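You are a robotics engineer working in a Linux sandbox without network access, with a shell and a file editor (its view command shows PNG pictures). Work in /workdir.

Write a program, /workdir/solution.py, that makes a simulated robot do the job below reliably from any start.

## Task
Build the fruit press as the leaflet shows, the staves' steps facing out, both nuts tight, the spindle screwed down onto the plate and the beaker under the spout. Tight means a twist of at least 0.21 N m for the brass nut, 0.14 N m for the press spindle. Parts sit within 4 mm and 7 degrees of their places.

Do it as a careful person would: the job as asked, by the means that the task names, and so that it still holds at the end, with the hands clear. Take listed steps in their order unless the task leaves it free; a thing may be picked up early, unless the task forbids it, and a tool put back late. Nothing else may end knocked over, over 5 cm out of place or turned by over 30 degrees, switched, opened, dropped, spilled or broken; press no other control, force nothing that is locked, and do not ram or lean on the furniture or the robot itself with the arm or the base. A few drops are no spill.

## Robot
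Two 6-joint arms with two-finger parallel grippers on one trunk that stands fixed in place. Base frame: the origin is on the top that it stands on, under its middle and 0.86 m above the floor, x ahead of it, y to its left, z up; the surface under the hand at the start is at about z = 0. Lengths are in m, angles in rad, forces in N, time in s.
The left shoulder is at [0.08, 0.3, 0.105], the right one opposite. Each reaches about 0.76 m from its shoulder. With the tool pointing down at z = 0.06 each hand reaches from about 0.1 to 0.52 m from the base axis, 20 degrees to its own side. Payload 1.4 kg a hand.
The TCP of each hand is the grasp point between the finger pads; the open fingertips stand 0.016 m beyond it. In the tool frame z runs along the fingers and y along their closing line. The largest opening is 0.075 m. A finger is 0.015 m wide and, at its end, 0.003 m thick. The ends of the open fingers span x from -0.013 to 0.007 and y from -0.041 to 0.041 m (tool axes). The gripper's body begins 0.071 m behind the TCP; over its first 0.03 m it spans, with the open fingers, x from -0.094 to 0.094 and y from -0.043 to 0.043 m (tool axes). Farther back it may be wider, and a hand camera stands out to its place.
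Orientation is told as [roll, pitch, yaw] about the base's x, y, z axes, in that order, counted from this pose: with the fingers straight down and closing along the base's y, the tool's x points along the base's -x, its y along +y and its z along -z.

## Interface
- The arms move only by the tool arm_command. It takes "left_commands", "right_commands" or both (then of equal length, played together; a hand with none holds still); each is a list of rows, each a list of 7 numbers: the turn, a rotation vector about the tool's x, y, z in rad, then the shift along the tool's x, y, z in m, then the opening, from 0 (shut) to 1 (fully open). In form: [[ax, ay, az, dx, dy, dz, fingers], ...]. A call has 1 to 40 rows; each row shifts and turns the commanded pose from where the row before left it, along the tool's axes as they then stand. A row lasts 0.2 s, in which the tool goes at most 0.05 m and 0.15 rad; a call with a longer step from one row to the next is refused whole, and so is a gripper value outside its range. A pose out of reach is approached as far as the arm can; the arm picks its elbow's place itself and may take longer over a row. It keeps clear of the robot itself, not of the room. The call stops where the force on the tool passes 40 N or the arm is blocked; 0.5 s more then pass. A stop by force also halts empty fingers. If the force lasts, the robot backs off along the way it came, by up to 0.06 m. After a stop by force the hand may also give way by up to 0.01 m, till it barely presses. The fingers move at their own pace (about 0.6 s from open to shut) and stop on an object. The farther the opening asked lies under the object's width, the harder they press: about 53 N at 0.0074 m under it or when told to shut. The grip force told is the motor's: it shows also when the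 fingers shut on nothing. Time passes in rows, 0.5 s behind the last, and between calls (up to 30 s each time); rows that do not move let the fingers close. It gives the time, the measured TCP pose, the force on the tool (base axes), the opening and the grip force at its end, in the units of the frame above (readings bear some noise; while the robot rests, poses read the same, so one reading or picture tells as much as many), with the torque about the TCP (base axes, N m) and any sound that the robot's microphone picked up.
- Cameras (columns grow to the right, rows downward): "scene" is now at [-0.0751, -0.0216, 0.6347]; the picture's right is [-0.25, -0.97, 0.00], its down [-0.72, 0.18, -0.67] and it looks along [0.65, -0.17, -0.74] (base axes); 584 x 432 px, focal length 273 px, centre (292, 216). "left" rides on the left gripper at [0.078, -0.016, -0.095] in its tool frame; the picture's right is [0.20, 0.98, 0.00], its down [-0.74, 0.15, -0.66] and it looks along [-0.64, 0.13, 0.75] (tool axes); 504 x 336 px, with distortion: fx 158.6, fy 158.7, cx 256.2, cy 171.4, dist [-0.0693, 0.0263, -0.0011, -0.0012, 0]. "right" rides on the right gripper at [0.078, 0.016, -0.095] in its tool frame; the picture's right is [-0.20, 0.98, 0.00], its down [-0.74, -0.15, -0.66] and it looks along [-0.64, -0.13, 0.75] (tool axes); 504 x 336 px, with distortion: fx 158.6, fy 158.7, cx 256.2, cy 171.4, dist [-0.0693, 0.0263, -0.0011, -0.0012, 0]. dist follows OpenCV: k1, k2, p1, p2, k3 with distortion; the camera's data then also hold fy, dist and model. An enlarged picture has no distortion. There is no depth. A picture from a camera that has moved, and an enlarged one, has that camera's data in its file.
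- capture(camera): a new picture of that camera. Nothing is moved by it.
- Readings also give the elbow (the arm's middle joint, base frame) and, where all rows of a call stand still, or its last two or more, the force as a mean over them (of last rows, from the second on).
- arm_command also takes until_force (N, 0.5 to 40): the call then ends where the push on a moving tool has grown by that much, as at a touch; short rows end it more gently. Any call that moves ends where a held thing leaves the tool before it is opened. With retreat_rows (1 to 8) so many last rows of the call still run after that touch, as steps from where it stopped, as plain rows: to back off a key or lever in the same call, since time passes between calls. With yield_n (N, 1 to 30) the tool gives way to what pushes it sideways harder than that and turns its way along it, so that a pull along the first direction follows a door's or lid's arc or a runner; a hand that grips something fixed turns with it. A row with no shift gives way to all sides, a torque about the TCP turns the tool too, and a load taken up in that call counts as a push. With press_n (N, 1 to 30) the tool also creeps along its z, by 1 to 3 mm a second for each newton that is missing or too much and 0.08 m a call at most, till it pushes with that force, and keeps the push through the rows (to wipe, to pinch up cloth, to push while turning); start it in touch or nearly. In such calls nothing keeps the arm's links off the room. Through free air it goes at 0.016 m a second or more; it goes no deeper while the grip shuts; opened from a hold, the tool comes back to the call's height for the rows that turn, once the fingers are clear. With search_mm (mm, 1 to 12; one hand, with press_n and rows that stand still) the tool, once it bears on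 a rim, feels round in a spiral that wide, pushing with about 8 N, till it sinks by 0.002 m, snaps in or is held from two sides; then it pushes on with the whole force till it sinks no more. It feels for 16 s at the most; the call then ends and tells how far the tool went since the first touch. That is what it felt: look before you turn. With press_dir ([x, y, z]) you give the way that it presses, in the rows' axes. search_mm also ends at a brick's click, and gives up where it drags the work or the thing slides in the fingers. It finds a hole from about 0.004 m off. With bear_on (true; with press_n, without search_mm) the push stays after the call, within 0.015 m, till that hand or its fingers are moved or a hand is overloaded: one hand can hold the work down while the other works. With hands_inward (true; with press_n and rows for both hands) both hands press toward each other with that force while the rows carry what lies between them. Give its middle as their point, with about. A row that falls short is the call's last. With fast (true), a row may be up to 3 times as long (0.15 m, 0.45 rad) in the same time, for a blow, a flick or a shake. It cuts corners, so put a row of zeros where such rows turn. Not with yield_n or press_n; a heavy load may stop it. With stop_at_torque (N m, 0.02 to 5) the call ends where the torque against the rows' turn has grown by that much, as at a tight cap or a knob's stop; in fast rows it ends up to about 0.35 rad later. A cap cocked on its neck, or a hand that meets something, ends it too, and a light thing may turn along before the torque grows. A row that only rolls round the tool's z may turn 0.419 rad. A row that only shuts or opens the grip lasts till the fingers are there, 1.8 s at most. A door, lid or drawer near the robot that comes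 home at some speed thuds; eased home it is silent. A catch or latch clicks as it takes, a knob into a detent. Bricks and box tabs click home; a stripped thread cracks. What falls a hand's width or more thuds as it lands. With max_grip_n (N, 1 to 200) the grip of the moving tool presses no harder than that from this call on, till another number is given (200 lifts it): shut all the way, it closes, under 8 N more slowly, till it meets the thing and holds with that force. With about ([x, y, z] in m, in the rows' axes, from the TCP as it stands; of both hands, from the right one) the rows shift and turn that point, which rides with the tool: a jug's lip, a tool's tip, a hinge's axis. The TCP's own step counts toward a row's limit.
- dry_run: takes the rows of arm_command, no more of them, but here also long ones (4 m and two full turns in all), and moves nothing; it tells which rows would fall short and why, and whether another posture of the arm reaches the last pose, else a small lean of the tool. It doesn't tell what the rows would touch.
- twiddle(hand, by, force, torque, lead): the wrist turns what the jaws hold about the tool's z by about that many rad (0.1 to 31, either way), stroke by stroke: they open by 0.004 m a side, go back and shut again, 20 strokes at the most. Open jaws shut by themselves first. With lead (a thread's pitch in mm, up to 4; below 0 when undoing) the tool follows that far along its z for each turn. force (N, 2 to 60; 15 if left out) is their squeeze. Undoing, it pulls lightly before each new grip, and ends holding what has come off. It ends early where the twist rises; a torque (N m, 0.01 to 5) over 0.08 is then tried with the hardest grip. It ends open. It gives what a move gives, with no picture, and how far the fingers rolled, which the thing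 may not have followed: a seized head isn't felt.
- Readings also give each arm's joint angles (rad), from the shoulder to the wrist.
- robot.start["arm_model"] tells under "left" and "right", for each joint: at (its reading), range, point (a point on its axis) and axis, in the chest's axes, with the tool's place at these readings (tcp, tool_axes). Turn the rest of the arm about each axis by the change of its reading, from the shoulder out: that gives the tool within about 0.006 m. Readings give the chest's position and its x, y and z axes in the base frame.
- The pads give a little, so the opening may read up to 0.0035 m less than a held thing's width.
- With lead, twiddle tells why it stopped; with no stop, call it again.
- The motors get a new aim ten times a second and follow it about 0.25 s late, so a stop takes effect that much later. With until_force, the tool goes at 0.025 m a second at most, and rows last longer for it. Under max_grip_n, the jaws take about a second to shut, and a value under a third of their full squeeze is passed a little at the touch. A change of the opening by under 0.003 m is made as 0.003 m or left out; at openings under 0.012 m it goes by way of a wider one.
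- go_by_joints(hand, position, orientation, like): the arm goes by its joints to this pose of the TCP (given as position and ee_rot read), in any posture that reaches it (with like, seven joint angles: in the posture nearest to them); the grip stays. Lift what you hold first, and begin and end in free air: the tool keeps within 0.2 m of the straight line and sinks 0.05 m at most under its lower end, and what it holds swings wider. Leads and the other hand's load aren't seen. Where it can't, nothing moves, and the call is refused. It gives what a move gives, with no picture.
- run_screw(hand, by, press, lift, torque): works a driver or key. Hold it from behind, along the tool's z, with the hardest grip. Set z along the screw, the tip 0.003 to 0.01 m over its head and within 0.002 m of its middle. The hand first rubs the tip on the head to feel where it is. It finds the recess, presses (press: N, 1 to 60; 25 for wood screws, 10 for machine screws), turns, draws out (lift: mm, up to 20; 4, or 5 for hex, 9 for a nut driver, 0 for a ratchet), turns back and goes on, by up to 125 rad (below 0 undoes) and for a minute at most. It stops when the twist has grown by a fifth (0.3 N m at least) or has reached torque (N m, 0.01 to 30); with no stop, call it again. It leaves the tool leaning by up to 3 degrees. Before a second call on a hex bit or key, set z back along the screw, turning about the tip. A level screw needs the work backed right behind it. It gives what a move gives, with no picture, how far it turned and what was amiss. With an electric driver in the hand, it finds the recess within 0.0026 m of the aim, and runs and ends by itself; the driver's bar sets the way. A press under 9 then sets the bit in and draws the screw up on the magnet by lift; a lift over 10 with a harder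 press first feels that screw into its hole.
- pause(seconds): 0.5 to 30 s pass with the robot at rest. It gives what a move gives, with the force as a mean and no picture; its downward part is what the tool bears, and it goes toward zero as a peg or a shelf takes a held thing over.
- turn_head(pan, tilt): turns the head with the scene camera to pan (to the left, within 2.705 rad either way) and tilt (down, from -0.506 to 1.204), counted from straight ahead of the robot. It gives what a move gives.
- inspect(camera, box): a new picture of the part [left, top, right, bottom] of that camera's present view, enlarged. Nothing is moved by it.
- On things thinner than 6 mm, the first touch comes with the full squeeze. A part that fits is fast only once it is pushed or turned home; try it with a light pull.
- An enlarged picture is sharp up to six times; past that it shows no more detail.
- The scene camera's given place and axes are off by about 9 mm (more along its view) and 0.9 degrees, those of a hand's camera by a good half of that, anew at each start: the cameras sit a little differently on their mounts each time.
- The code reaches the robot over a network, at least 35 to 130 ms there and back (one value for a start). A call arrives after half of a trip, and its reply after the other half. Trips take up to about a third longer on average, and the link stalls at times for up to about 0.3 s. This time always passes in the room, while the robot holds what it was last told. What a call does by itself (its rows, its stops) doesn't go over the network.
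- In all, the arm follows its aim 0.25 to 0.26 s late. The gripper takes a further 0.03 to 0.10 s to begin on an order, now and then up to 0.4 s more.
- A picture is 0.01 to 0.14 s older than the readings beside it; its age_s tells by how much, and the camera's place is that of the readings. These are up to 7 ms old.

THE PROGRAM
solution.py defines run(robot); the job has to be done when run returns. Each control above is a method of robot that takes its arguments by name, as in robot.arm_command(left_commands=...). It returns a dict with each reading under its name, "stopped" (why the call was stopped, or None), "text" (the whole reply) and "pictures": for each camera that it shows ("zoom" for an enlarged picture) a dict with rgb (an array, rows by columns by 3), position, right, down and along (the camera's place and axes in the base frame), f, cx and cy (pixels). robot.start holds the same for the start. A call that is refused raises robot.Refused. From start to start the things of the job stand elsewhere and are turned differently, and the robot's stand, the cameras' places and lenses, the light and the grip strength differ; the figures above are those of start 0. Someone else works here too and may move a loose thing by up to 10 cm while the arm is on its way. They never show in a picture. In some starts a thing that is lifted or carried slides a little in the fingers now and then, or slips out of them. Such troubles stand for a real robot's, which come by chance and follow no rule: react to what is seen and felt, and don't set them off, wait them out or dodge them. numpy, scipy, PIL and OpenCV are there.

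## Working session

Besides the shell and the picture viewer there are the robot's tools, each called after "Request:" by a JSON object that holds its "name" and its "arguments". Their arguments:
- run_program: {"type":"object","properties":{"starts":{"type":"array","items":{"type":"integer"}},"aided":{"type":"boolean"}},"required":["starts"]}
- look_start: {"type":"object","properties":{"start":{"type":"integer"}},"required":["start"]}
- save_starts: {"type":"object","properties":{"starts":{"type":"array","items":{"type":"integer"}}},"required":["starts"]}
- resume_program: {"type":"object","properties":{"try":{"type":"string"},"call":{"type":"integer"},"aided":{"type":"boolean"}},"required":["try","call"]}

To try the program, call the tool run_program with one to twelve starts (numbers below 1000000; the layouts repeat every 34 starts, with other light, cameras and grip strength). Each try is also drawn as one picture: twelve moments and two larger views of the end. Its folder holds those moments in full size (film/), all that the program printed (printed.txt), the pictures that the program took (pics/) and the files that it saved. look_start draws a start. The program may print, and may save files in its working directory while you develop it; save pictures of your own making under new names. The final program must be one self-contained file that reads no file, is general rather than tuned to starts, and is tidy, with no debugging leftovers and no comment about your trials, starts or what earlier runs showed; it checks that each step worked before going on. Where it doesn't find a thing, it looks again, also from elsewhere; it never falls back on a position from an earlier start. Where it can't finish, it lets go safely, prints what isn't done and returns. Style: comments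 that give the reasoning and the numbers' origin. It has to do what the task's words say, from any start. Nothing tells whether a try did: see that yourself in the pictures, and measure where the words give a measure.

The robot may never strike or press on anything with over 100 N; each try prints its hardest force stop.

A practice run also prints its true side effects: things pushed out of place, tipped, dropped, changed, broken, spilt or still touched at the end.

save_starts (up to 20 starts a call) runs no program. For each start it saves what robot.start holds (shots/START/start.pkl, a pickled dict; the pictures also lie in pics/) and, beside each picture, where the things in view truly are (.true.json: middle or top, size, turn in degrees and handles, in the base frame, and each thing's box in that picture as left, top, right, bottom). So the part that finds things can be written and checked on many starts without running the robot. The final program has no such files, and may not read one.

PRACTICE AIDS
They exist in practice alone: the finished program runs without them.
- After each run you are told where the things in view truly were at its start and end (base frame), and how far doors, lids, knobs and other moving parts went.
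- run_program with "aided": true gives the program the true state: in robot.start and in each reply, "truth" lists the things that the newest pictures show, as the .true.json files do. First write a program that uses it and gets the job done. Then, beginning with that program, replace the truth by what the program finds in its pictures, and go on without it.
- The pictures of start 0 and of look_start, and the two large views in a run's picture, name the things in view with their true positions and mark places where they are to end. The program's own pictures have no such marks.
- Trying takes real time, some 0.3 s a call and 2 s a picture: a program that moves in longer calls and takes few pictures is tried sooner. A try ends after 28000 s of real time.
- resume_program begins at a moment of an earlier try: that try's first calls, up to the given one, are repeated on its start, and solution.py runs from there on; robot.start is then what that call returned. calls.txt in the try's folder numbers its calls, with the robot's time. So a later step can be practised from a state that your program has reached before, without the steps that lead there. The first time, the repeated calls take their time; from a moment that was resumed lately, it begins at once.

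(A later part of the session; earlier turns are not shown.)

```bash
cd /workdir && cat src/g_motion.py src/l_job.py
```

```text
# ---------------------------------------------------------------- moving

FULL_WIDTH = 0.075
# Leaning back, clear of the other arm and of the head's view, with the hand's camera facing the stand.
PARK = np.array([-0.1, -0.9, 2.0, 1.15, 1.2, 0.0])


def between(A, B, stride=0.048):
    """Poses on the straight way from A to B, as many as the limits on a row ask for."""
    d = gap(A, B)
    count = int(max(norm(d[:3]) / 0.148, norm(d[3:]) / stride)) + 1
    return list(nudged(A, d * np.arange(1, count + 1)[:, None] / count))


def freedom(q):
    """Distance in rad from the joints' ends and from where the arm is hard to steer: with two of
    the wrist's axes in line, or with the wrist over the arm's foot."""
    lift, fore, pitch = np.moveaxis(np.cumsum(q[..., 1:4], -1), -1, 0)
    out = UPPER_ARM * np.sin(lift) + FOREARM[0] * np.cos(fore) + FOREARM[2] * np.sin(fore) + WRIST * np.sin(pitch)
    return np.minimum(joint_room(q), np.nan_to_num(np.minimum(1.38 - abs(q[..., 4] - np.pi / 2), (out - 0.02) / 0.2)))


class Motion(Bench):
    def __init__(self, robot):
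        super().__init__(robot)
        self.reply = robot.start

    def take_in(self, reply):
        self.reply = reply
        for arm in self.arms.values():
            arm.read(reply)

    def other(self, arm):
        return next(a for a in self.arms.values() if a is not arm)

    @staticmethod
    def rows(arm, aims):
        """Rows that command these poses in turn, where a number sets the opening; and how they end."""
        rows, T, opening = [], arm.aim, arm.opening
        for aim in aims:
            if np.ndim(aim) == 0:
                opening, aim = float(aim), T
            for goal in between(T, aim):
                step, T = inv(T) @ goal, goal
                rows.append(np.r_[turn_of(step[:3, :3]), step[:3, 3], min(opening / FULL_WIDTH, 1)].round(9).tolist())
        return rows, T, opening

    def send(self, arm, aims, **options):
        rows, arm.aim, arm.opening = self.rows(arm, aims)
        for i in range(0, len(rows), 40):
            self.take_in(self.robot.arm_command(**{arm.hand + "_commands": rows[i:i + 40]}, **options))
            stop = self.reply["stopped"] or ("out of reach" if "out of reach" in self.reply["text"] else None)
            if stop:
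                arm.aim = read_pose(self.reply, arm.hand)
                raise Stopped("the %s arm was stopped: %s" % (arm.hand, stop))

    @staticmethod
    def paced(arm, corners):
        """Aims that go straight in joint space from corner to corner, easing in and out of each."""
        postures = []
        for a, b in zip(corners, corners[1:]):
            T = forward(arm.hand, np.linspace(a, b, 21))
            rows = [max(norm(d[:3]) / 0.135, norm(d[3:]) / 0.04, abs(b - a).max() / 20 / 0.18)
                    for d in map(gap, T, T[1:])]
            rows = np.r_[0, np.cumsum(rows)]
            pace = np.cumsum([0.4] + [1] * int(rows[-1] + 0.3) + [0.5, 0.15])
            share = np.interp(pace / pace[-1] * rows[-1], rows, np.linspace(0, 1, 21))
            postures += list(a + share[:, None] * (b - a))
        return arm.aims_along(np.array(postures))

    def obstacles(self, arm, without=(), parked=False):
        """All that the arm must keep off. The robot swerves on its own where the hands come close,
        so the other hand is given a wide berth."""
        other = self.other(arm)
        frames = other.frames_at(PARK) if parked else other.frames
        balls = np.r_[arm_balls(frames), moved_balls(frames[6], np.array([[0, 0, -0.07, 0.1]]))] + [0, 0, 0, 0.02]
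        return ([(thing.shape, thing.pose) for thing in self.fixed + self.parts
                 if thing.found and thing is not arm.held and thing not in without]
                + self.scenery() + [(ball_shape(balls), np.eye(4))])

    def room(self, arm, postures, width, obstacles, reach, laden=False):
        """For each posture the gap between the obstacles and the arm, with its load if laden."""
        frames, balls = arm.frames_at(postures), hand_balls(arm.hand, width)
        if laden and arm.held:
            balls = np.r_[balls, moved_balls(arm.held.value, arm.held.shape.skin())]
        return clearance(np.concatenate([moved_balls(frames[6], balls), arm_balls(frames)[:, 1:]], 1), obstacles, reach)

    def route(self, arm, goal, margin):
        """Corners of a way in joint space that keeps the margin, except close to its two ends.
        The longer the search for one lasts, the less of the margin it asks for."""
        obstacles, rng, strictness = self.obstacles(arm), self.belief.rng, 1.0
        ends = np.array([arm.posture, goal])
        at_ends = self.room(arm, ends, arm.opening, obstacles, margin, True) - 1.5 * MM
        if at_ends[1] < -6 * MM:
            raise Trouble("something is in the %s arm's way" % arm.hand)

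        def length(a, b):
            return norm((b - a) * [0.45, 0.4, 0.35, 0.25, 0.2, 0.1], axis=-1)

        def free(a, b):
            way = np.linspace(a, b, int(length(a, b) / 0.012) + 3)
            needed = np.minimum((at_ends + 0.15 * strictness * length(ends, way[:, None])).min(1), strictness * margin)
            if arm.held is self.sieve and (arm.frames_at(way)[6] @ arm.held.value)[:, 2, 2].min() < np.cos(35 * DEG):
                return False
            return all((self.room(arm, way[k::3], arm.opening, obstacles, margin, True) >= needed[k::3]).all()
                       for k in (1, 2, 0))

        if free(*ends):
            return list(ends)
        trees = [[[ends[0]]], [[ends[1]]]]
        for k in range(900):
            strictness = np.interp(k, (200, 700), (1, 0.3))
            branch = trees[k % 2][rng.integers(len(trees[k % 2]))]
            corner = branch[-1] + rng.uniform(0, 0.7) ** 2 * (ends[1 - k % 2] - branch[-1])
            corner += rng.uniform(0, 0.35) * np.array([0, -0.6, -0.4, 0.1, 0, 0]) + rng.normal(size=6) * min(0.01 * k, 0.3)
            if k % 6 > 3:
                tool = arm.frames_at(branch[-1])[6] @ shift(z=-rng.uniform(0, 0.03))
                corner = arm.posture_for(shift(z=rng.uniform(0, 0.06)) @ nudged(tool, rng.normal(size=6) * spread(4, 4)))
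            if freedom(corner) > 0.05 and free(branch[-1], corner):
                trees[k % 2].append(branch + [corner])
                rest = min(trees[1 - k % 2], key=lambda other: length(other[-1], corner))
                if free(corner, rest[-1]):
                    way = (branch + [corner] + rest[::-1])[::-1 if k % 2 else 1]
                    for i in range(len(way) - 2, 0, -1):
                        if free(way[i - 1], way[i + 1]):
                            del way[i]
                    return way
        raise Trouble("the %s arm finds no clear way" % arm.hand)

    def rise(self, arm):
        """Go straight up until hand and load are clear and nothing is left between empty fingers.
        Where the wrist does not allow that, tip the hand or back away as well."""
        obstacles, best = self.obstacles(arm), (-1.0, None)
        pitch = joint_axes(arm.hand, arm.frames)[3]
        for tip, back in ((0, 0), (-3, 0), (0, 1), (-3, 1), (3, 0)):
            way = np.arange(0, 0.11, 0.01)[:, None] * np.r_[tip * pitch, UP - back * arm.pose[:3, 2]]
            tools = nudged(arm.pose, way)
            postures = arm.posture_for(tools)
            free = joint_room(arm.readings_at(postures))
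            postures = postures[np.minimum.accumulate(free) >= min(0.01, free[0])]
            rooms = np.array([self.room(arm, postures, share * arm.width, obstacles, 7 * MM, True)
                              for share in ((1,) if arm.held else (1, 0.5, 0))])
            if tip or back:
                rooms = rooms[:, np.minimum.accumulate(rooms[0]) >= min(rooms[0, 0], MM)]
            room = rooms.min(0)
            if room.max() > best[0]:
                best = room.max(), tools[room.argmax()] if room.argmax() else None
            if best[0] > 4 * MM:
                break
        if best[1] is not None:
            self.slide(arm, best[1])

    def travel(self, arm, posture, margin=0.018):
        if np.isnan(posture).any():
            raise Trouble("the %s arm is too short" % arm.hand)
        self.rise(arm)
        if abs(posture - arm.posture).max() < 0.02:
            return
        corners = self.route(arm, posture, margin)
        aims = self.paced(arm, corners)
        arm.moved_to(arm.readings_at(corners[-2]))
        self.send(arm, aims)

    def park(self, arm):
        if abs(arm.posture - PARK).max() > 0.1:
            self.travel(arm, PARK, 0.025)

    @staticmethod
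    def miss(arm, tool, point=np.eye(4)):
        """The nudge, at a point given as a pose in the tool's axes, that takes the tool to that pose."""
        return gap(arm.pose @ point, tool @ point)

    def aimed(self, arm, tool, point=np.eye(4), gain=1.0):
        """The command that takes the tool there. It keeps the lead by which the present command
        overcomes the joints' friction."""
        posture = arm.posture_for(nudged(arm.pose @ point, gain * self.miss(arm, tool, point)) @ inv(point))
        if np.isnan(posture).any():
            raise Trouble("the %s arm is too short" % arm.hand)
        readings = arm.readings_at(posture)
        # A joint that turns back first has to cross its backlash.
        readings -= arm.slack_after(3 * (readings - arm.readings)) - arm.slack
        step = gap(forward(arm.hand, arm.readings) @ point, forward(arm.hand, readings) @ point)
        return nudged(arm.aim @ point, step) @ inv(point)

    def slide(self, arm, tool, point=np.eye(4), stride=0.015, gain=1.0):
        """Go straight to a nearby pose of the tool."""
        self.send(arm, between(arm.aim, self.aimed(arm, tool, point, gain), stride))

    def settle(self, arm, tool, point, tolerance):
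        """Correct until the point is within tolerance of its goal, sideways. The joints stick and
        then jump, so each round makes up only a part of the miss."""
        for _ in range(7):
            miss = self.miss(arm, tool, point)
            if norm(miss[3:5]) < tolerance and abs(miss[5]) < 1.5 * MM and norm(miss[:3]) < 1.3 * DEG:
                return
            self.slide(arm, tool, point, gain=np.array([0.5, 0.5, 0.5, 0.8, 0.8, 0.6]))

    def sink(self, arm, step, point, stride, swing=0.0):
        """Command a step down, then circle up to swing wide; gives by how much the point stayed behind.
        The joints give way with about 0.35 N a mm, which keeps the push light."""
        goal = step @ arm.pose
        aim = self.aimed(arm, goal, point)
        circling = [shift(*polar(swing * k / 18, 60 * k)) @ aim for k in (*range(7, 19), 0)]
        self.send(arm, between(arm.aim, aim, stride) + (circling if swing else []))
        behind = -self.miss(arm, goal, point)[5]
        if behind > 4 * MM:
            self.send(arm, [shift(z=(arm.pose - goal)[2, 3] - MM) @ aim])
        return behind


# ---------------------------------------------------------------- the job

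HOOP_SEAT = shift(z=(SLOT_FLOOR + STEP_HEIGHT) * MM) @ rot_z(np.pi / 2)
SIEVE_SEAT, PLATE_SEAT = shift(z=RING_TOP * MM), shift(z=(RING_TOP + MASH_HEIGHT) * MM)
BEAM_SEAT, BEAKER_SEAT = shift(z=POST_TOP * MM), shift(BEAKER_X * MM, 0, BOARD_TOP * MM)
STAVE_TOP, SIEVE_TOP = (SLOT_FLOOR + STAVE_HEIGHT) * MM, (RING_TOP + 82) * MM


class Job(Screws):
    def __init__(self, robot):
        super().__init__(robot)
        self.tight = []

    def prepare(self):
        self.survey()
        for arm in self.arms.values():
            self.park(self.other(arm))
            self.calibrate(arm)
        for part in (self.sieve, self.plate, self.beaker):
            part.found = part.found and self.examine(part, ())
        self.find([part for part in self.parts if not part.found], looks=7)

    def sits(self, thing, seat):
        """Whether it is safely within the 4 mm and 7 degrees that the task allows. A screwed part may
        be turned any way and, until it is tight, be anywhere along its thread."""
        T, middle = inv(self.stand.pose @ seat) @ thing.pose, thing.shape.middle()
        turned = norm(turn_of((T @ thing.alike)[:, :3, :3]), axis=1).min()
        if thing.round or thing.name in THREADS:
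            turned = lean_of(T)
        if thing.name in THREADS and thing not in self.tight:
            T[2, 3] -= np.clip(T[2, 3], 0, THREADS[thing.name].length - 3 * MM)
        return thing.found and norm(apply(T, middle) - middle) < 3.5 * MM and turned < 6 * DEG

    def recover(self):
        """After a mishap: see what has become of a load, and free the fingers that carry nothing."""
        for arm in self.arms.values():
            if arm.held and arm.width < 0.8 * MM:
                self.lost.append(arm.held)
                arm.held.hand_to(None)
                arm.held = None
            if not arm.held and arm.opening < max(arm.width - 3 * MM, MM):
                self.send(arm, [arm.width + SPARE])
            self.rise(arm)
            if arm.held in self.lost:
                self.lost = [thing for thing in self.lost if thing is not arm.held]
                if not self.regain(arm):
                    self.put_away(arm)
        if self.stand in self.lost:
            self.review([self.stand])

    def put_away(self, arm):
        """Set a load down on any free spot, by feel."""
        move = self.best_move(arm.held, self.holds(arm.held), self.spots(arm.held))
        if move.score:
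            self.set_down(arm, move.place, False)

    @staticmethod
    @contextlib.contextmanager
    def attempt(arm, tool):
        """What fails from this pose of the tool is next tried from another."""
        try:
            yield
        except Trouble:
            arm.barred = np.r_[arm.barred, [np.nan_to_num(arm.posture_for(tool))]]
            raise

    def install(self, things, seat, way, put_in):
        """Bring one of the things to its seat, which is given in the stand's axes. The way lists
        poses in the seat's axes that must be within reach; put_in goes on from the first."""
        for thing in things:
            if thing in self.seats and np.allclose(self.seats[thing], seat, atol=0.005):
                return thing
        trouble, things = None, [thing for thing in things if thing not in self.seats]
        for arm in self.arms.values():
            arm.barred = arm.barred[:1]
        for _ in range(10):
            try:
                if trouble:
                    self.recover()
                held = [thing for thing in things if isinstance(thing.parent, Arm)]
                if not held:
                    self.review(things, [self.stand.pose @ seat])
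                    for thing in things:
                        if self.sits(thing, seat):
                            thing.hand_to(self.stand)
                            self.seats[thing] = seat
                            return thing
                trouble, places = None, self.stand.pose @ seat @ np.array(way)[None]
                thing, move = self.plan(held or [thing for thing in things if thing.found], places)
                if not held:
                    with self.attempt(move.arm, shift(z=HOVER) @ thing.pose @ move.grip.tool):
                        self.pick(move.arm, thing, move.grip)
                    thing, move = self.plan([thing], places)
                self.park(self.other(move.arm))
                with self.attempt(move.arm, move.place[0] @ move.grip.tool):
                    if move.home:
                        self.travel(move.arm, move.arm.posture_for(move.place[0] @ inv(thing.value)))
                        put_in(move.arm, seat @ inv(places[0, -1]) @ move.place[-1])
                    else:
                        self.set_down(move.arm, move.place)
                if move.arm.held:
                    self.let_go(move.arm, self.stand, RELEASE)
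                    self.watch([self.stand, thing], thing.corners(), ["scene", move.arm.hand])
            except Trouble as error:
                trouble = error
        raise trouble or Trouble("the %s does not come to sit in its place" % things[0].name)

    def lower_in(self, things, seat, mouth, tolerance):
        """Install a part that goes straight down into an opening, whose mouth is at that height."""
        depth = mouth - seat[2, 3]

        def put_in(arm, goal):
            self.watch_joint(arm, np.eye(4), 1)
            self.insert(arm, lambda h: shift(z=depth + h) @ goal, np.eye(4), depth, tolerance)

        self.install(things, seat, [shift(z=depth + ABOVE), np.eye(4)], put_in)

    def fit_staves(self):
        # From far to near, so that those already in hide the next slot from neither camera.
        for slot in (4, 5, 3, 6, 7, 2, 8, 1, 9, 0):
            self.lower_in(self.staves, slot_pose(slot), RING_TOP * MM, 0.5 * MM)

    def fit_hoop(self):
        self.lower_in([self.hoop], HOOP_SEAT, STAVE_TOP, MM)

    def fit_sieve(self):
        self.lower_in([self.sieve], SIEVE_SEAT, STAVE_TOP, MM)

    def fit_plate(self):
        self.lower_in([self.plate], shift(*apply(self.sieve.value, 0.07 * UP)[:2]) @ PLATE_SEAT, SIEVE_TOP, MM)

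    def fit_beam(self):
        """It goes on aslant, one hole at a time: the first stud then is a pivot for finding the second."""
        depth, first_in = (STUD_TOP - POST_TOP) * MM, 5 * MM

        def put_in(arm, goal):
            def slanted(first, first_height, second_height):
                slope = (first_height - second_height) / (2 * first[1, 3])
                return goal @ first @ shift(z=depth + first_height) @ rot_x(slope) @ inv(first)

            def comfort(first):
                tool = self.stand.pose @ slanted(first, 0.012, 0.024) @ inv(self.beam.value)
                nearness = np.sign(first[1, 3] * (inv(self.beam.value) @ PINCH)[1, 3])
                return min(freedom(arm.readings_at(arm.posture_for(tool))), 0.08) + 0.005 * nearness

            near = max((shift(y=end * POST_Y * MM) for end in (1, -1)), key=comfort)
            self.attend(self.other(arm), apply(self.stand.pose, UP * STUD_TOP * MM), 0.18)
            self.watch_joint(arm, near, 1)
            self.insert(arm, lambda h: slanted(near, h, h + 2.4 * first_in), near, first_in, 0.5 * MM)
            self.insert(arm, lambda h: slanted(near, min(h, -first_in), h), inv(near), depth, 0.5 * MM)

        self.install([self.beam], BEAM_SEAT, [shift(z=depth + ABOVE), np.eye(4)], put_in)

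    def screw_on(self, things, seat):
        mouth = shift(z=THREADS[things[0].name].length)
        way = [shift(z=ABOVE) @ mouth, *(mouth @ rot_z(np.linspace(0, -FIRST_STROKE, 5))), mouth]
        thing, trouble = self.install(things, seat, way, self.start_thread), None
        for _ in range(6):
            if thing in self.tight:
                return
            try:
                if trouble:
                    self.recover()
                self.screw_down(thing, seat)
                if (thing.value - seat)[2, 3] > 2.5 * MM:
                    raise Trouble("the %s binds before it is home" % thing.name)
                self.tight.append(thing)
            except Trouble as error:
                trouble = error
        raise trouble

    def fit_nuts(self):
        for y in (-POST_Y, POST_Y):
            self.screw_on(self.nuts, shift(0, y * MM, (POST_TOP + BEAM_HEIGHT) * MM))

    def fit_spindle(self):
        self.screw_on([self.spindle], shift(*self.beam.value[:2, 3] / 2, PLATE_TOP * MM))

    def set_beaker(self):
        """The spout is too low to lift it over the guide, so it slides in from the open end."""
        def put_in(arm, goal):
            def tool(back, height):
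                return self.stand.pose @ shift(-back, 0, height) @ goal @ inv(self.beaker.value)

            self.watch_joint(arm, np.eye(4), 1)
            for height in (0.012, 0.005):
                self.slide(arm, tool(0.04, height), self.beaker.value, gain=STEER)
            self.watch_joint(arm, np.eye(4), 0.2)
            for back in (0.028, 0.016, 0.006, 0.001):
                self.slide(arm, tool(back, 0.003), self.beaker.value, 0.006, STEER)
            self.settle(arm, tool(0.0005, 0.003), self.beaker.value, 1.2 * MM)
            self.sink(arm, shift(z=-6 * MM), PINCH, 2 * MM)

        self.install([self.beaker], BEAKER_SEAT, [shift(-0.04, 0, 0.025), shift(-0.04), np.eye(4)], put_in)

    def check(self):
        """Look the whole press over, with the hands out of the way."""
        for arm in self.arms.values():
            self.park(arm)
        for thing in self.seats:
            self.unsettle(thing, 0.3)
        self.watch([self.stand], np.concatenate([thing.corners() for thing in self.seats]))
        for thing, seat in self.seats.items():
            if not self.sits(thing, seat):
                raise Trouble("the %s has left its place" % thing.name)

    def withdraw(self):
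        """Put down whatever is held and take the hands away, as far as each of that works."""
        with contextlib.suppress(Trouble):
            self.recover()
        for arm in self.arms.values():
            with contextlib.suppress(Trouble):
                if arm.held:
                    self.put_away(arm)
            with contextlib.suppress(Trouble):
                self.park(arm)


def run(robot):
    job = Job(robot)
    steps = [("finding the parts", job.prepare), ("staves", job.fit_staves), ("hoop", job.fit_hoop),
             ("sieve", job.fit_sieve), ("plate", job.fit_plate), ("beam", job.fit_beam), ("nuts", job.fit_nuts),
             ("spindle", job.fit_spindle), ("beaker", job.set_beaker), ("last look", job.check)]
    try:
        while steps:
            steps[0][1]()
            del steps[0]
        print("The press is built.")
    except Trouble as trouble:
        print("Gave up: %s. Not done: %s." % (trouble, ", ".join(name for name, _ in steps)))
        job.withdraw()
```

```bash
cd /workdir && cat src/h_eyes.py src/j_hands.py
```

```text
# ---------------------------------------------------------------- looking

# A hand this high clears any part that lies about unseen.
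OVER_ALL = 0.13


def cloud(centre, radius):
    """Points spread through a cube."""
    return centre + radius * np.array(list(itertools.product((-1, 0, 1), repeat=3)))


class Eyes(Motion):
    def __init__(self, robot):
        super().__init__(robot)
        self.lost, self.seats = [], {}

    def picture(self, name, box):
        picture = self.robot.inspect(camera=name, box=[int(v) for v in box])["pictures"]["zoom"]
        if name in self.arms:
            arm = self.arms[name]
            arm.moved_to(inverse(name, camera_pose(picture) @ inv(arm.mount)))
        return View(picture, self.cameras[name])

    def box_around(self, name, points, things, framed=True):
        """The part of a camera's picture that holds the points; None where it sees few of them."""
        lens, camera = self.robot.start["pictures"][name], self.cameras[name].pose
        size = np.array(lens["rgb"].shape[1::-1])
        points = np.r_[points, (points + points.mean(0)) / 2]
        local = apply(inv(camera), points)
        flat = local[:, :2] / np.maximum(local[:, 2:], 0.001)
        k1, k2 = lens.get("dist", (0, 0))[:2]
        r2 = (flat ** 2).sum(1, keepdims=True)
        uv = flat * (1 + k1 * r2 + k2 * r2 ** 2) * lens["f"] + [lens["cx"], lens["cy"]]
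        seen = (r2[:, 0] < 3.5) & ((uv > 0) & (uv < size)).all(1) & self.in_sight(points, [camera[:3, 3]], things)[0]
        if seen.mean() < 0.2:
            return None
        low, high = uv[r2[:, 0] < 5].min(0).clip(0, size), uv[r2[:, 0] < 5].max(0).clip(0, size)
        half = size / 2 * np.clip(((high - low + 6) / size).max(), 1 / 6, 1)
        middle = np.clip((low + high) / 2, half, size - half)
        return np.rint(np.r_[middle - half, middle + half] if framed else np.r_[low, high])

    def views_of(self, points, things, names=None):
        boxes = {name: self.box_around(name, points, things) for name in names or self.cameras}
        return [self.picture(name, box) for name, box in boxes.items() if box is not None]

    def unsettle(self, thing, times):
        """Allow for a thing's having been pushed a little, or having slid between the fingers."""
        if isinstance(thing.parent, Arm):
            pinch = thing.parent.pose @ PINCH
            thing.loosen(times * spread((0.6, 2.5, 0.6), (1.5, 0.3, 1.5)), pinch[:3, :3], pinch[:3, 3])
        else:
            thing.loosen(times * (level(1, 3) if thing in self.fixed else spread((1, 1, 2), (2.5, 2.5, 1))))

    def shows(self, thing, views, fits):
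        """How well it fits. What is hidden from all the views is taken to be where it should.
        A loose nut's outline is so vague that it would fit the grain of the bench, too."""
        if thing not in fits:
            return 1.0
        return fits[thing][0] * (likeness(thing, views) if thing in self.nuts and not thing.parent else 1)

    def trace(self, views, thing):
        """Lay a thing's outline roughly onto the views, farther afield if need be; gives how well it fits."""
        before, best = self.belief.saved(), (-1.0, None)
        for times in (0, 1, 3):
            self.unsettle(thing, times)
            for arm in self.arms.values():
                arm.strain(min(3 * times, 4))
            support = self.shows(thing, views, self.belief.fit(views, [thing], 0.05)) - 0.05 * np.sqrt(times)
            if support > best[0] and (times < 3 or self.has_room(thing)):
                best = support, self.belief.saved()
            self.belief.restore(before)
            if best[0] > WELL_SEEN:
                break
        self.belief.restore(best[1])
        return best[0]

    def confirm(self, views, wanted, others=()):
        """Fit the things to the views. Gives those of the wanted that are not where they should be;
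        if there are any, nothing is learnt."""
        before = self.belief.saved()
        missing = [thing for thing in wanted if self.trace(views, thing) < SEEN]
        if missing:
            self.belief.restore(before)
        else:
            self.belief.fit(views, [*wanted, *others])
        return missing

    def watch(self, wanted, points, names=None):
        """Look closely at the points, to place the wanted things and their neighbours exactly."""
        middle = points.mean(0)
        others = [thing for thing in self.belief.frames if isinstance(thing, Thing) and thing.found
                  and thing not in wanted and thing.roughness < 2
                  and norm(thing.corners().mean(0) - middle) < thing.shape.radius() + 0.05]
        missing = self.confirm(self.views_of(points, wanted, names), wanted, others)
        if missing:
            wider = np.concatenate([points] + [thing.corners() for thing in missing])
            missing = self.confirm(self.views_of(middle + 1.3 * (wider - middle), wanted), wanted, others)
        if missing:
            self.lost += missing
            raise Trouble("the %s is not where it should be" % missing[0].name)

    def lookouts(self, arm, point, near, far, margin, slant=1.0):
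        """Clear postures in which the hand's camera sees the point beyond its fingertips."""
        rng, count = self.belief.rng, 2500
        heading, roll = rng.uniform(-np.pi, np.pi, (2, count))
        eyes = (shift(*point) @ rot_z(heading) @ rot_y(rng.uniform(0.1, slant, count)) @ FINGERS_DOWN @ rot_z(roll)
                @ pose(place=-UP * rng.uniform(near, far, (count, 1))) @ rot_y(rng.uniform(0.2, 0.35, count)))
        tools = eyes @ shift(*-arm.mount[:3, 3])
        postures = arm.posture_for(tools[tools[:, 2, 3] > OVER_ALL])
        postures = postures[(freedom(postures) > 0.12) & (postures[:, 1] > PARK[1]) & (abs(postures[:, 0]) < 1.4)][:80]
        if not len(postures):
            return postures
        return postures[self.room(arm, postures, arm.width, self.obstacles(arm), margin, True) >= margin]

    def attend(self, arm, point, near=0.15, slant=1.45, other=None):
        """Bring an idle hand's camera to where it sees the point from another side than the other
        camera does, which is the head's unless given. False where there is no room for that."""
        postures = self.lookouts(arm, point, near, near + 0.12, 0.04, slant)
        if len(postures):
            eyes = (arm.frames_at(postures)[6] @ arm.mount)[:, :3, 3]
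            around = [thing for thing in self.parts if norm(thing.corners().mean(0) - point) < 0.01]
            seen = self.in_sight(cloud(point, 0.015), eyes, [arm, *arm.fingers.values(), *around]).mean(1)
            across = norm(np.cross(unit(eyes - point), unit((other or self.head).pose[:3, 3] - point)), axis=1)
            effort = norm(eyes - point, axis=1) * (3 + norm(postures - arm.posture, axis=1))
            self.travel(arm, postures[(seen ** 2 * (across + 0.1) / np.sqrt(effort)).argmax()], 0.03)
        return len(postures) > 0

    def survey(self):
        """Raise both arms out of the head's view and find the stand, the mats and the larger parts."""
        for arm in self.arms.values():
            raised = np.array([arm.posture[0], -0.2, 1.7, 1.2, np.pi / 2, 0])
            self.send(arm, self.paced(arm, [arm.posture, raised, PARK]))
        for pan, tilt in ((0.0, 0.95), (0.15, 0.85), (-0.15, 1.05)):
            self.take_in(self.robot.turn_head(pan=pan, tilt=tilt))
            picture = self.robot.capture(camera="scene")["pictures"]["scene"]
            told = camera_pose(picture)
            self.head.put(None, told, spread(1.2, (8, 8, 14)), told[:3, :3])
            if self.find_stand(View(picture, self.head)):
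                break
        else:
            raise Trouble("the stand is not to be seen")
        views = self.sweep("scene", self.work_area())
        self.find_mats(views)
        for part in (self.sieve, self.plate, self.beaker):
            self.search(part, views, self.work_area())

    def work_area(self):
        return apply(self.stand.pose, cloud((-0.1, 0, 0.04), np.array([0.27, 0.47, 0.04])))

    def sweep(self, name, points):
        """Enlarged pictures that cover the points, overlapping by about the size of a part."""
        box = self.box_around(name, points, self.belief.frames, False)
        if box is None:
            return []
        size = np.array(self.robot.start["pictures"][name]["rgb"].shape[1::-1])
        tile, overlap = (size // 4, 34) if name == "scene" else (size // 3, 45)
        counts = np.ceil((box[2:] - box[:2] - tile).clip(0) / (tile - overlap)).astype(int) + 1
        places = [(np.arange(n) - (n - 1) / 2) for n in counts]
        corners = (box[:2] + box[2:] - tile) / 2 + np.array(list(itertools.product(*places))) * (tile - overlap)
        return [self.picture(name, np.r_[corner, corner + tile]) for corner in corners.clip(0, size - tile)]

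    def calibrate(self, arm):
        """Learn the errors of the arm and its camera by looking at the stand from unlike postures."""
        ring = apply(self.stand.pose, cloud((0, 0, RING_TOP * MM), np.array([0.08, 0.08, 0.03])))
        nearby = [part for part in self.parts if part.found and part.roughness == 1
                  and (inv(self.stand.pose) @ part.pose)[1, 3] * SIDE[arm.hand] > 0]
        visited, good = [PARK], 0
        for _ in range(12):
            margin = 0.035 if good > 1 else 0.07
            postures = self.lookouts(arm, ring.mean(0), 0.2, 0.36, margin)
            novelty = cdist(postures * [2, 2, 2, 1.5, 1.5, 0.8], np.array(visited) * [2, 2, 2, 1.5, 1.5, 0.8])
            visited.append(postures[(novelty.min(1) - 0.35 * novelty[:, -1]).argmax()])
            arm.opening = (0.02, 0.05)[good % 2]
            self.travel(arm, visited[-1], margin)
            if not self.confirm(self.views_of(cloud(ring.mean(0), 0.09) if good < 2 else ring, self.belief.frames,
                                              [arm.hand]), [self.stand]):
                good += 1
                if good < 6:
                    things, points = nearby, np.concatenate([part.corners() for part in nearby])
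                else:
                    things, points = list(arm.fingers.values()), cloud(arm.pose[:3, 3], 0.03)
                self.confirm(self.views_of(points, things, [arm.hand]), [], things)
                if good == 7:
                    return
        raise Trouble("the %s hand's camera does not make out the stand" % arm.hand)

    def review(self, wanted, hints=()):
        """See that what is loose still lies where it did, and find again what does not."""
        known = [thing for thing in [self.stand, *self.parts]
                 if thing.found and thing not in self.seats and not isinstance(thing.parent, Arm)]
        views = self.views_of(np.concatenate([thing.corners() for thing in known]), self.belief.frames, ["scene"])
        before = self.belief.saved()
        fits = self.belief.fit(views, known)
        self.belief.restore(before)
        missing = [] if any(thing.found for thing in wanted) else wanted[:1]
        for thing in known:
            if thing in self.lost or self.shows(thing, views, fits) < SEEN:
                closer = self.views_of(cloud(thing.corners().mean(0), thing.shape.radius()), [thing], ["scene"])
                if self.confirm(closer, [thing]) if closer else thing in self.lost:
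                    missing.append(thing)
        self.lost = []
        if missing:
            self.find(missing, hints)
        if not any(thing.found for thing in wanted):
            raise Trouble("the %s is nowhere to be seen" % wanted[0].name)

    def nearest_arm(self, point):
        return min((arm for arm in self.arms.values() if not arm.held), key=lambda arm: norm(shoulder(arm.hand) - point))

    def find(self, things, hints=(), looks=25):
        """Look for the things with the head's camera and then, place by place, with the hands' cameras."""
        for arm in self.arms.values():
            self.park(arm)
        if self.stand in things and not self.find_stand(
                View(self.robot.capture(camera="scene")["pictures"]["scene"], self.head)):
            raise Trouble("the stand is not to be seen")
        last = {thing: (thing if thing.pose[:3, 3].any() else self.mats[thing is not self.beaker]).corners().mean(0)
                for thing in things if thing in self.parts}
        for thing in last:
            thing.found = False
        holder = [self.mats[1].pose @ shift(HOLDER[0] * MM, HOLDER[1] * MM, MAT_TOP * MM) @ rot_z(a * DEG)
                  for a in (0, 20, 40)]
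        hints = {thing: [*hints, *holder * (thing is self.spindle)] for thing in last}
        stops = list(apply(self.mats[0].pose, np.mgrid[-0.21:0.04:3j, -0.72:0.18:8j, 0.02:1].reshape(3, -1).T))
        area, name = self.work_area(), "scene"
        for _ in range(looks):
            views = self.sweep(name, area) if last else []
            for thing in [t for t in last if not t.found and views and self.search(t, views, area, hints[t]) > SEEN]:
                thing.found = self.examine(thing, hints[thing])
            missing = [place for thing, place in last.items() if not thing.found]
            if not missing or not stops:
                return
            stop = stops.pop(cdist(stops, missing).min(1).argmin())
            arm = self.nearest_arm(stop)
            self.park(self.other(arm))
            self.attend(arm, stop, 0.22, 0.7)
            area, name = cloud(stop, np.array([0.09, 0.09, 0.01])), arm.hand

    def examine(self, thing, hints):
        """Make sure of a find, and of the way it lies, by looking at it closely from two sides."""
        point, radius = thing.corners().mean(0), thing.shape.radius()
        arm = self.nearest_arm(point)
        self.park(self.other(arm))
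        self.attend(arm, point, 0.2, 0.7)
        views = self.views_of(cloud(point, radius), [thing], ["scene", arm.hand])
        if not views or self.search(thing, views, cloud(point, 0.025), hints) < (SEEN if thing.name in SIGNS else 0.45):
            return False
        self.attend(arm, point, 0.2, 1.0, arm.camera)
        return not self.confirm(self.views_of(thing.corners(), [thing], [arm.hand]), [thing])


# ---------------------------------------------------------------- picking and placing

# Going down, the loaded joints keep sliding, so nearly the whole sideways miss can be made up.
STEER = np.array([0.5, 0.5, 0.5, 0.9, 0.9, 1.0])
ABOVE = 18 * MM


class Hands(Planner):
    def pick(self, arm, thing, grip):
        def tool(height):
            return shift(z=height) @ thing.pose @ grip.tool

        self.park(self.other(arm))
        self.rise(arm)
        arm.opening = grip.width + SPARE
        self.travel(arm, arm.posture_for(tool(HOVER)))
        self.unsettle(thing, 0.3)
        self.watch([thing], thing.corners(), ["scene", arm.hand])
        for height in (HOVER, 0.015, 0.007) if norm(self.miss(arm, tool(0))[3:5]) > 5 * MM else (0.015, 0.007):
            self.slide(arm, tool(height), PINCH, gain=STEER)
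        self.watch([thing], thing.corners(), [arm.hand])
        self.slide(arm, tool(0.5 * MM), PINCH, gain=STEER)
        self.settle(arm, tool(0), PINCH, 1.2 * MM)
        self.shut(arm, thing, grip.width)
        thing.down, arm.held = -thing.pose[2, :3], thing
        # The pads centre and square the part; along them it stays where it was.
        slip = gap(PINCH, inv(arm.pose) @ tool(0) @ PINCH) * [0, 1, 0, 1, 0, 1]
        thing.put(arm, nudged(PINCH, slip) @ inv(grip.tool @ PINCH), spread(0.8, 0.4))
        lifted = shift(z=HOVER) @ arm.pose
        self.slide(arm, lifted, stride=0.01)
        if self.miss(arm, lifted)[5] > HOVER - 5 * MM:
            self.send(arm, [shift(z=-HOVER) @ arm.aim])
            self.let_go(arm, None, SPARE)
            raise Trouble("the %s does not come up" % thing.name)
        self.check_hold(arm)

    def shut(self, arm, thing, width, force=200):
        self.send(arm, [0.0], max_grip_n=force)
        if not -6 * MM < arm.width - width < 3.5 * MM or arm.width < 0.8 * MM:
            raise Trouble("the fingers missed the %s" % thing.name)

    def check_hold(self, arm):
        thing = arm.held
        if arm.width < 0.8 * MM:
            raise Trouble("the %s has slipped out" % thing.name)
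        self.unsettle(thing, 1)
        self.watch([thing], thing.corners(), ["scene", arm.hand])

    def let_go(self, arm, parent, spare):
        thing = arm.held
        thing.hand_to(parent)
        arm.held = None
        self.unsettle(thing, 0.7)
        self.send(arm, [arm.width + spare + MM])
        arm.strain(2)
        self.rise(arm)

    def regain(self, arm):
        """Find a part again that has swung round between the pads; False if it does not show."""
        thing, pinch = arm.held, arm.pose @ PINCH
        self.attend(self.other(arm), pinch[:3, 3], 0.2)
        views = self.views_of(cloud(pinch[:3, 3], 1.5 * thing.shape.radius()), [thing])
        swings = pinch @ rot_y(np.arange(-96, 97, 12) * DEG) @ inv(PINCH) @ thing.value
        shows = bool(views) and self.best_fit(thing, views, [(T, spread(5, 5)) for T in swings]) > SEEN
        thing.found = True
        thing.hand_to(arm)
        self.park(self.other(arm))
        return shows

    def set_down(self, arm, place, seen=True):
        thing = arm.held
        self.travel(arm, arm.posture_for(place[0] @ inv(thing.value)))
        if seen:
            self.check_hold(arm)
        for height in (0.016, 0.009, 0.004):
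            self.slide(arm, shift(z=height) @ place[-1] @ inv(thing.value), thing.value, gain=STEER)
        self.settle(arm, shift(z=0.004) @ place[-1] @ inv(thing.value), thing.value, 3 * MM)
        behind = 0.0
        for _ in range(10):
            behind += self.sink(arm, shift(z=-3 * MM), PINCH, 2 * MM)
            if behind > 3.5 * MM:
                break
        self.let_go(arm, None, SPARE)
        self.watch([thing], thing.corners(), ["scene", arm.hand])

    def watch_joint(self, arm, point, slip):
        """Place the held thing and the stand exactly, around the point where they are to meet."""
        thing = arm.held
        if arm.width < 0.8 * MM:
            raise Trouble("the %s has slipped out" % thing.name)
        self.unsettle(thing, slip)
        self.watch([self.stand, thing], np.r_[thing.corners(), cloud((thing.pose @ point)[:3, 3] - 0.01 * UP, 0.022)])

    def line_up(self, arm, tool, point, tolerance, attempt):
        """Bring the point of the held thing just over its opening; tool(h) has it h above the mouth.
        Should the pictures mislead, later attempts try a little to each side."""
        thing, aside = arm.held, shift(*polar(1.2 * MM * (attempt > 1), 137 * attempt))
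        for h in (11 * MM, 6.5 * MM):
            self.slide(arm, aside @ tool(h), thing.value @ point, gain=STEER)
        self.watch_joint(arm, point, 0.2)
        self.slide(arm, aside @ tool(3 * MM), thing.value @ point, gain=STEER)
        self.settle(arm, aside @ tool(2.5 * MM), thing.value @ point, tolerance)

    def insert(self, arm, path, point, depth, tolerance):
        """Put a point of the held thing that deep into its opening. path(h) is the thing's pose in
        the stand's axes while the point is h above the opening's mouth."""
        thing = arm.held

        def tool(h):
            return self.stand.pose @ path(h) @ inv(thing.value)

        def height():
            return -self.miss(arm, tool(0), thing.value @ point)[5]

        def down(by, stride, swing=0.0):
            return self.sink(arm, tool(height() - by) @ inv(tool(height())), thing.value @ point, stride, swing)

        caught = -min(3 * MM, 0.6 * depth)
        for attempt in range(9):
            if height() > caught:
                self.line_up(arm, tool, point, tolerance, attempt)
                down(height() + min(depth, 6 * MM), 2 * MM)
            if height() > caught or attempt:
                down(min(depth + height() + MM, 8 * MM), 4 * MM, 6 * MM * (height() > caught))
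            for _ in range(6):
                rest = depth + height()
                if height() > caught or rest < 0.5 * MM or down(min(rest + 3 * MM, 0.016), 4 * MM) > 6 * MM:
                    break
            arm.strain(3)
            self.unsettle(self.stand, 0.15)
            self.watch_joint(arm, point, 0.6)
            if height() < min(caught, 1.8 * MM - depth):
                return
            if height() < caught:
                down((10 + 3 * attempt) * MM, 4 * MM, 6 * MM)
        raise Trouble("the %s does not go in" % thing.name)
```

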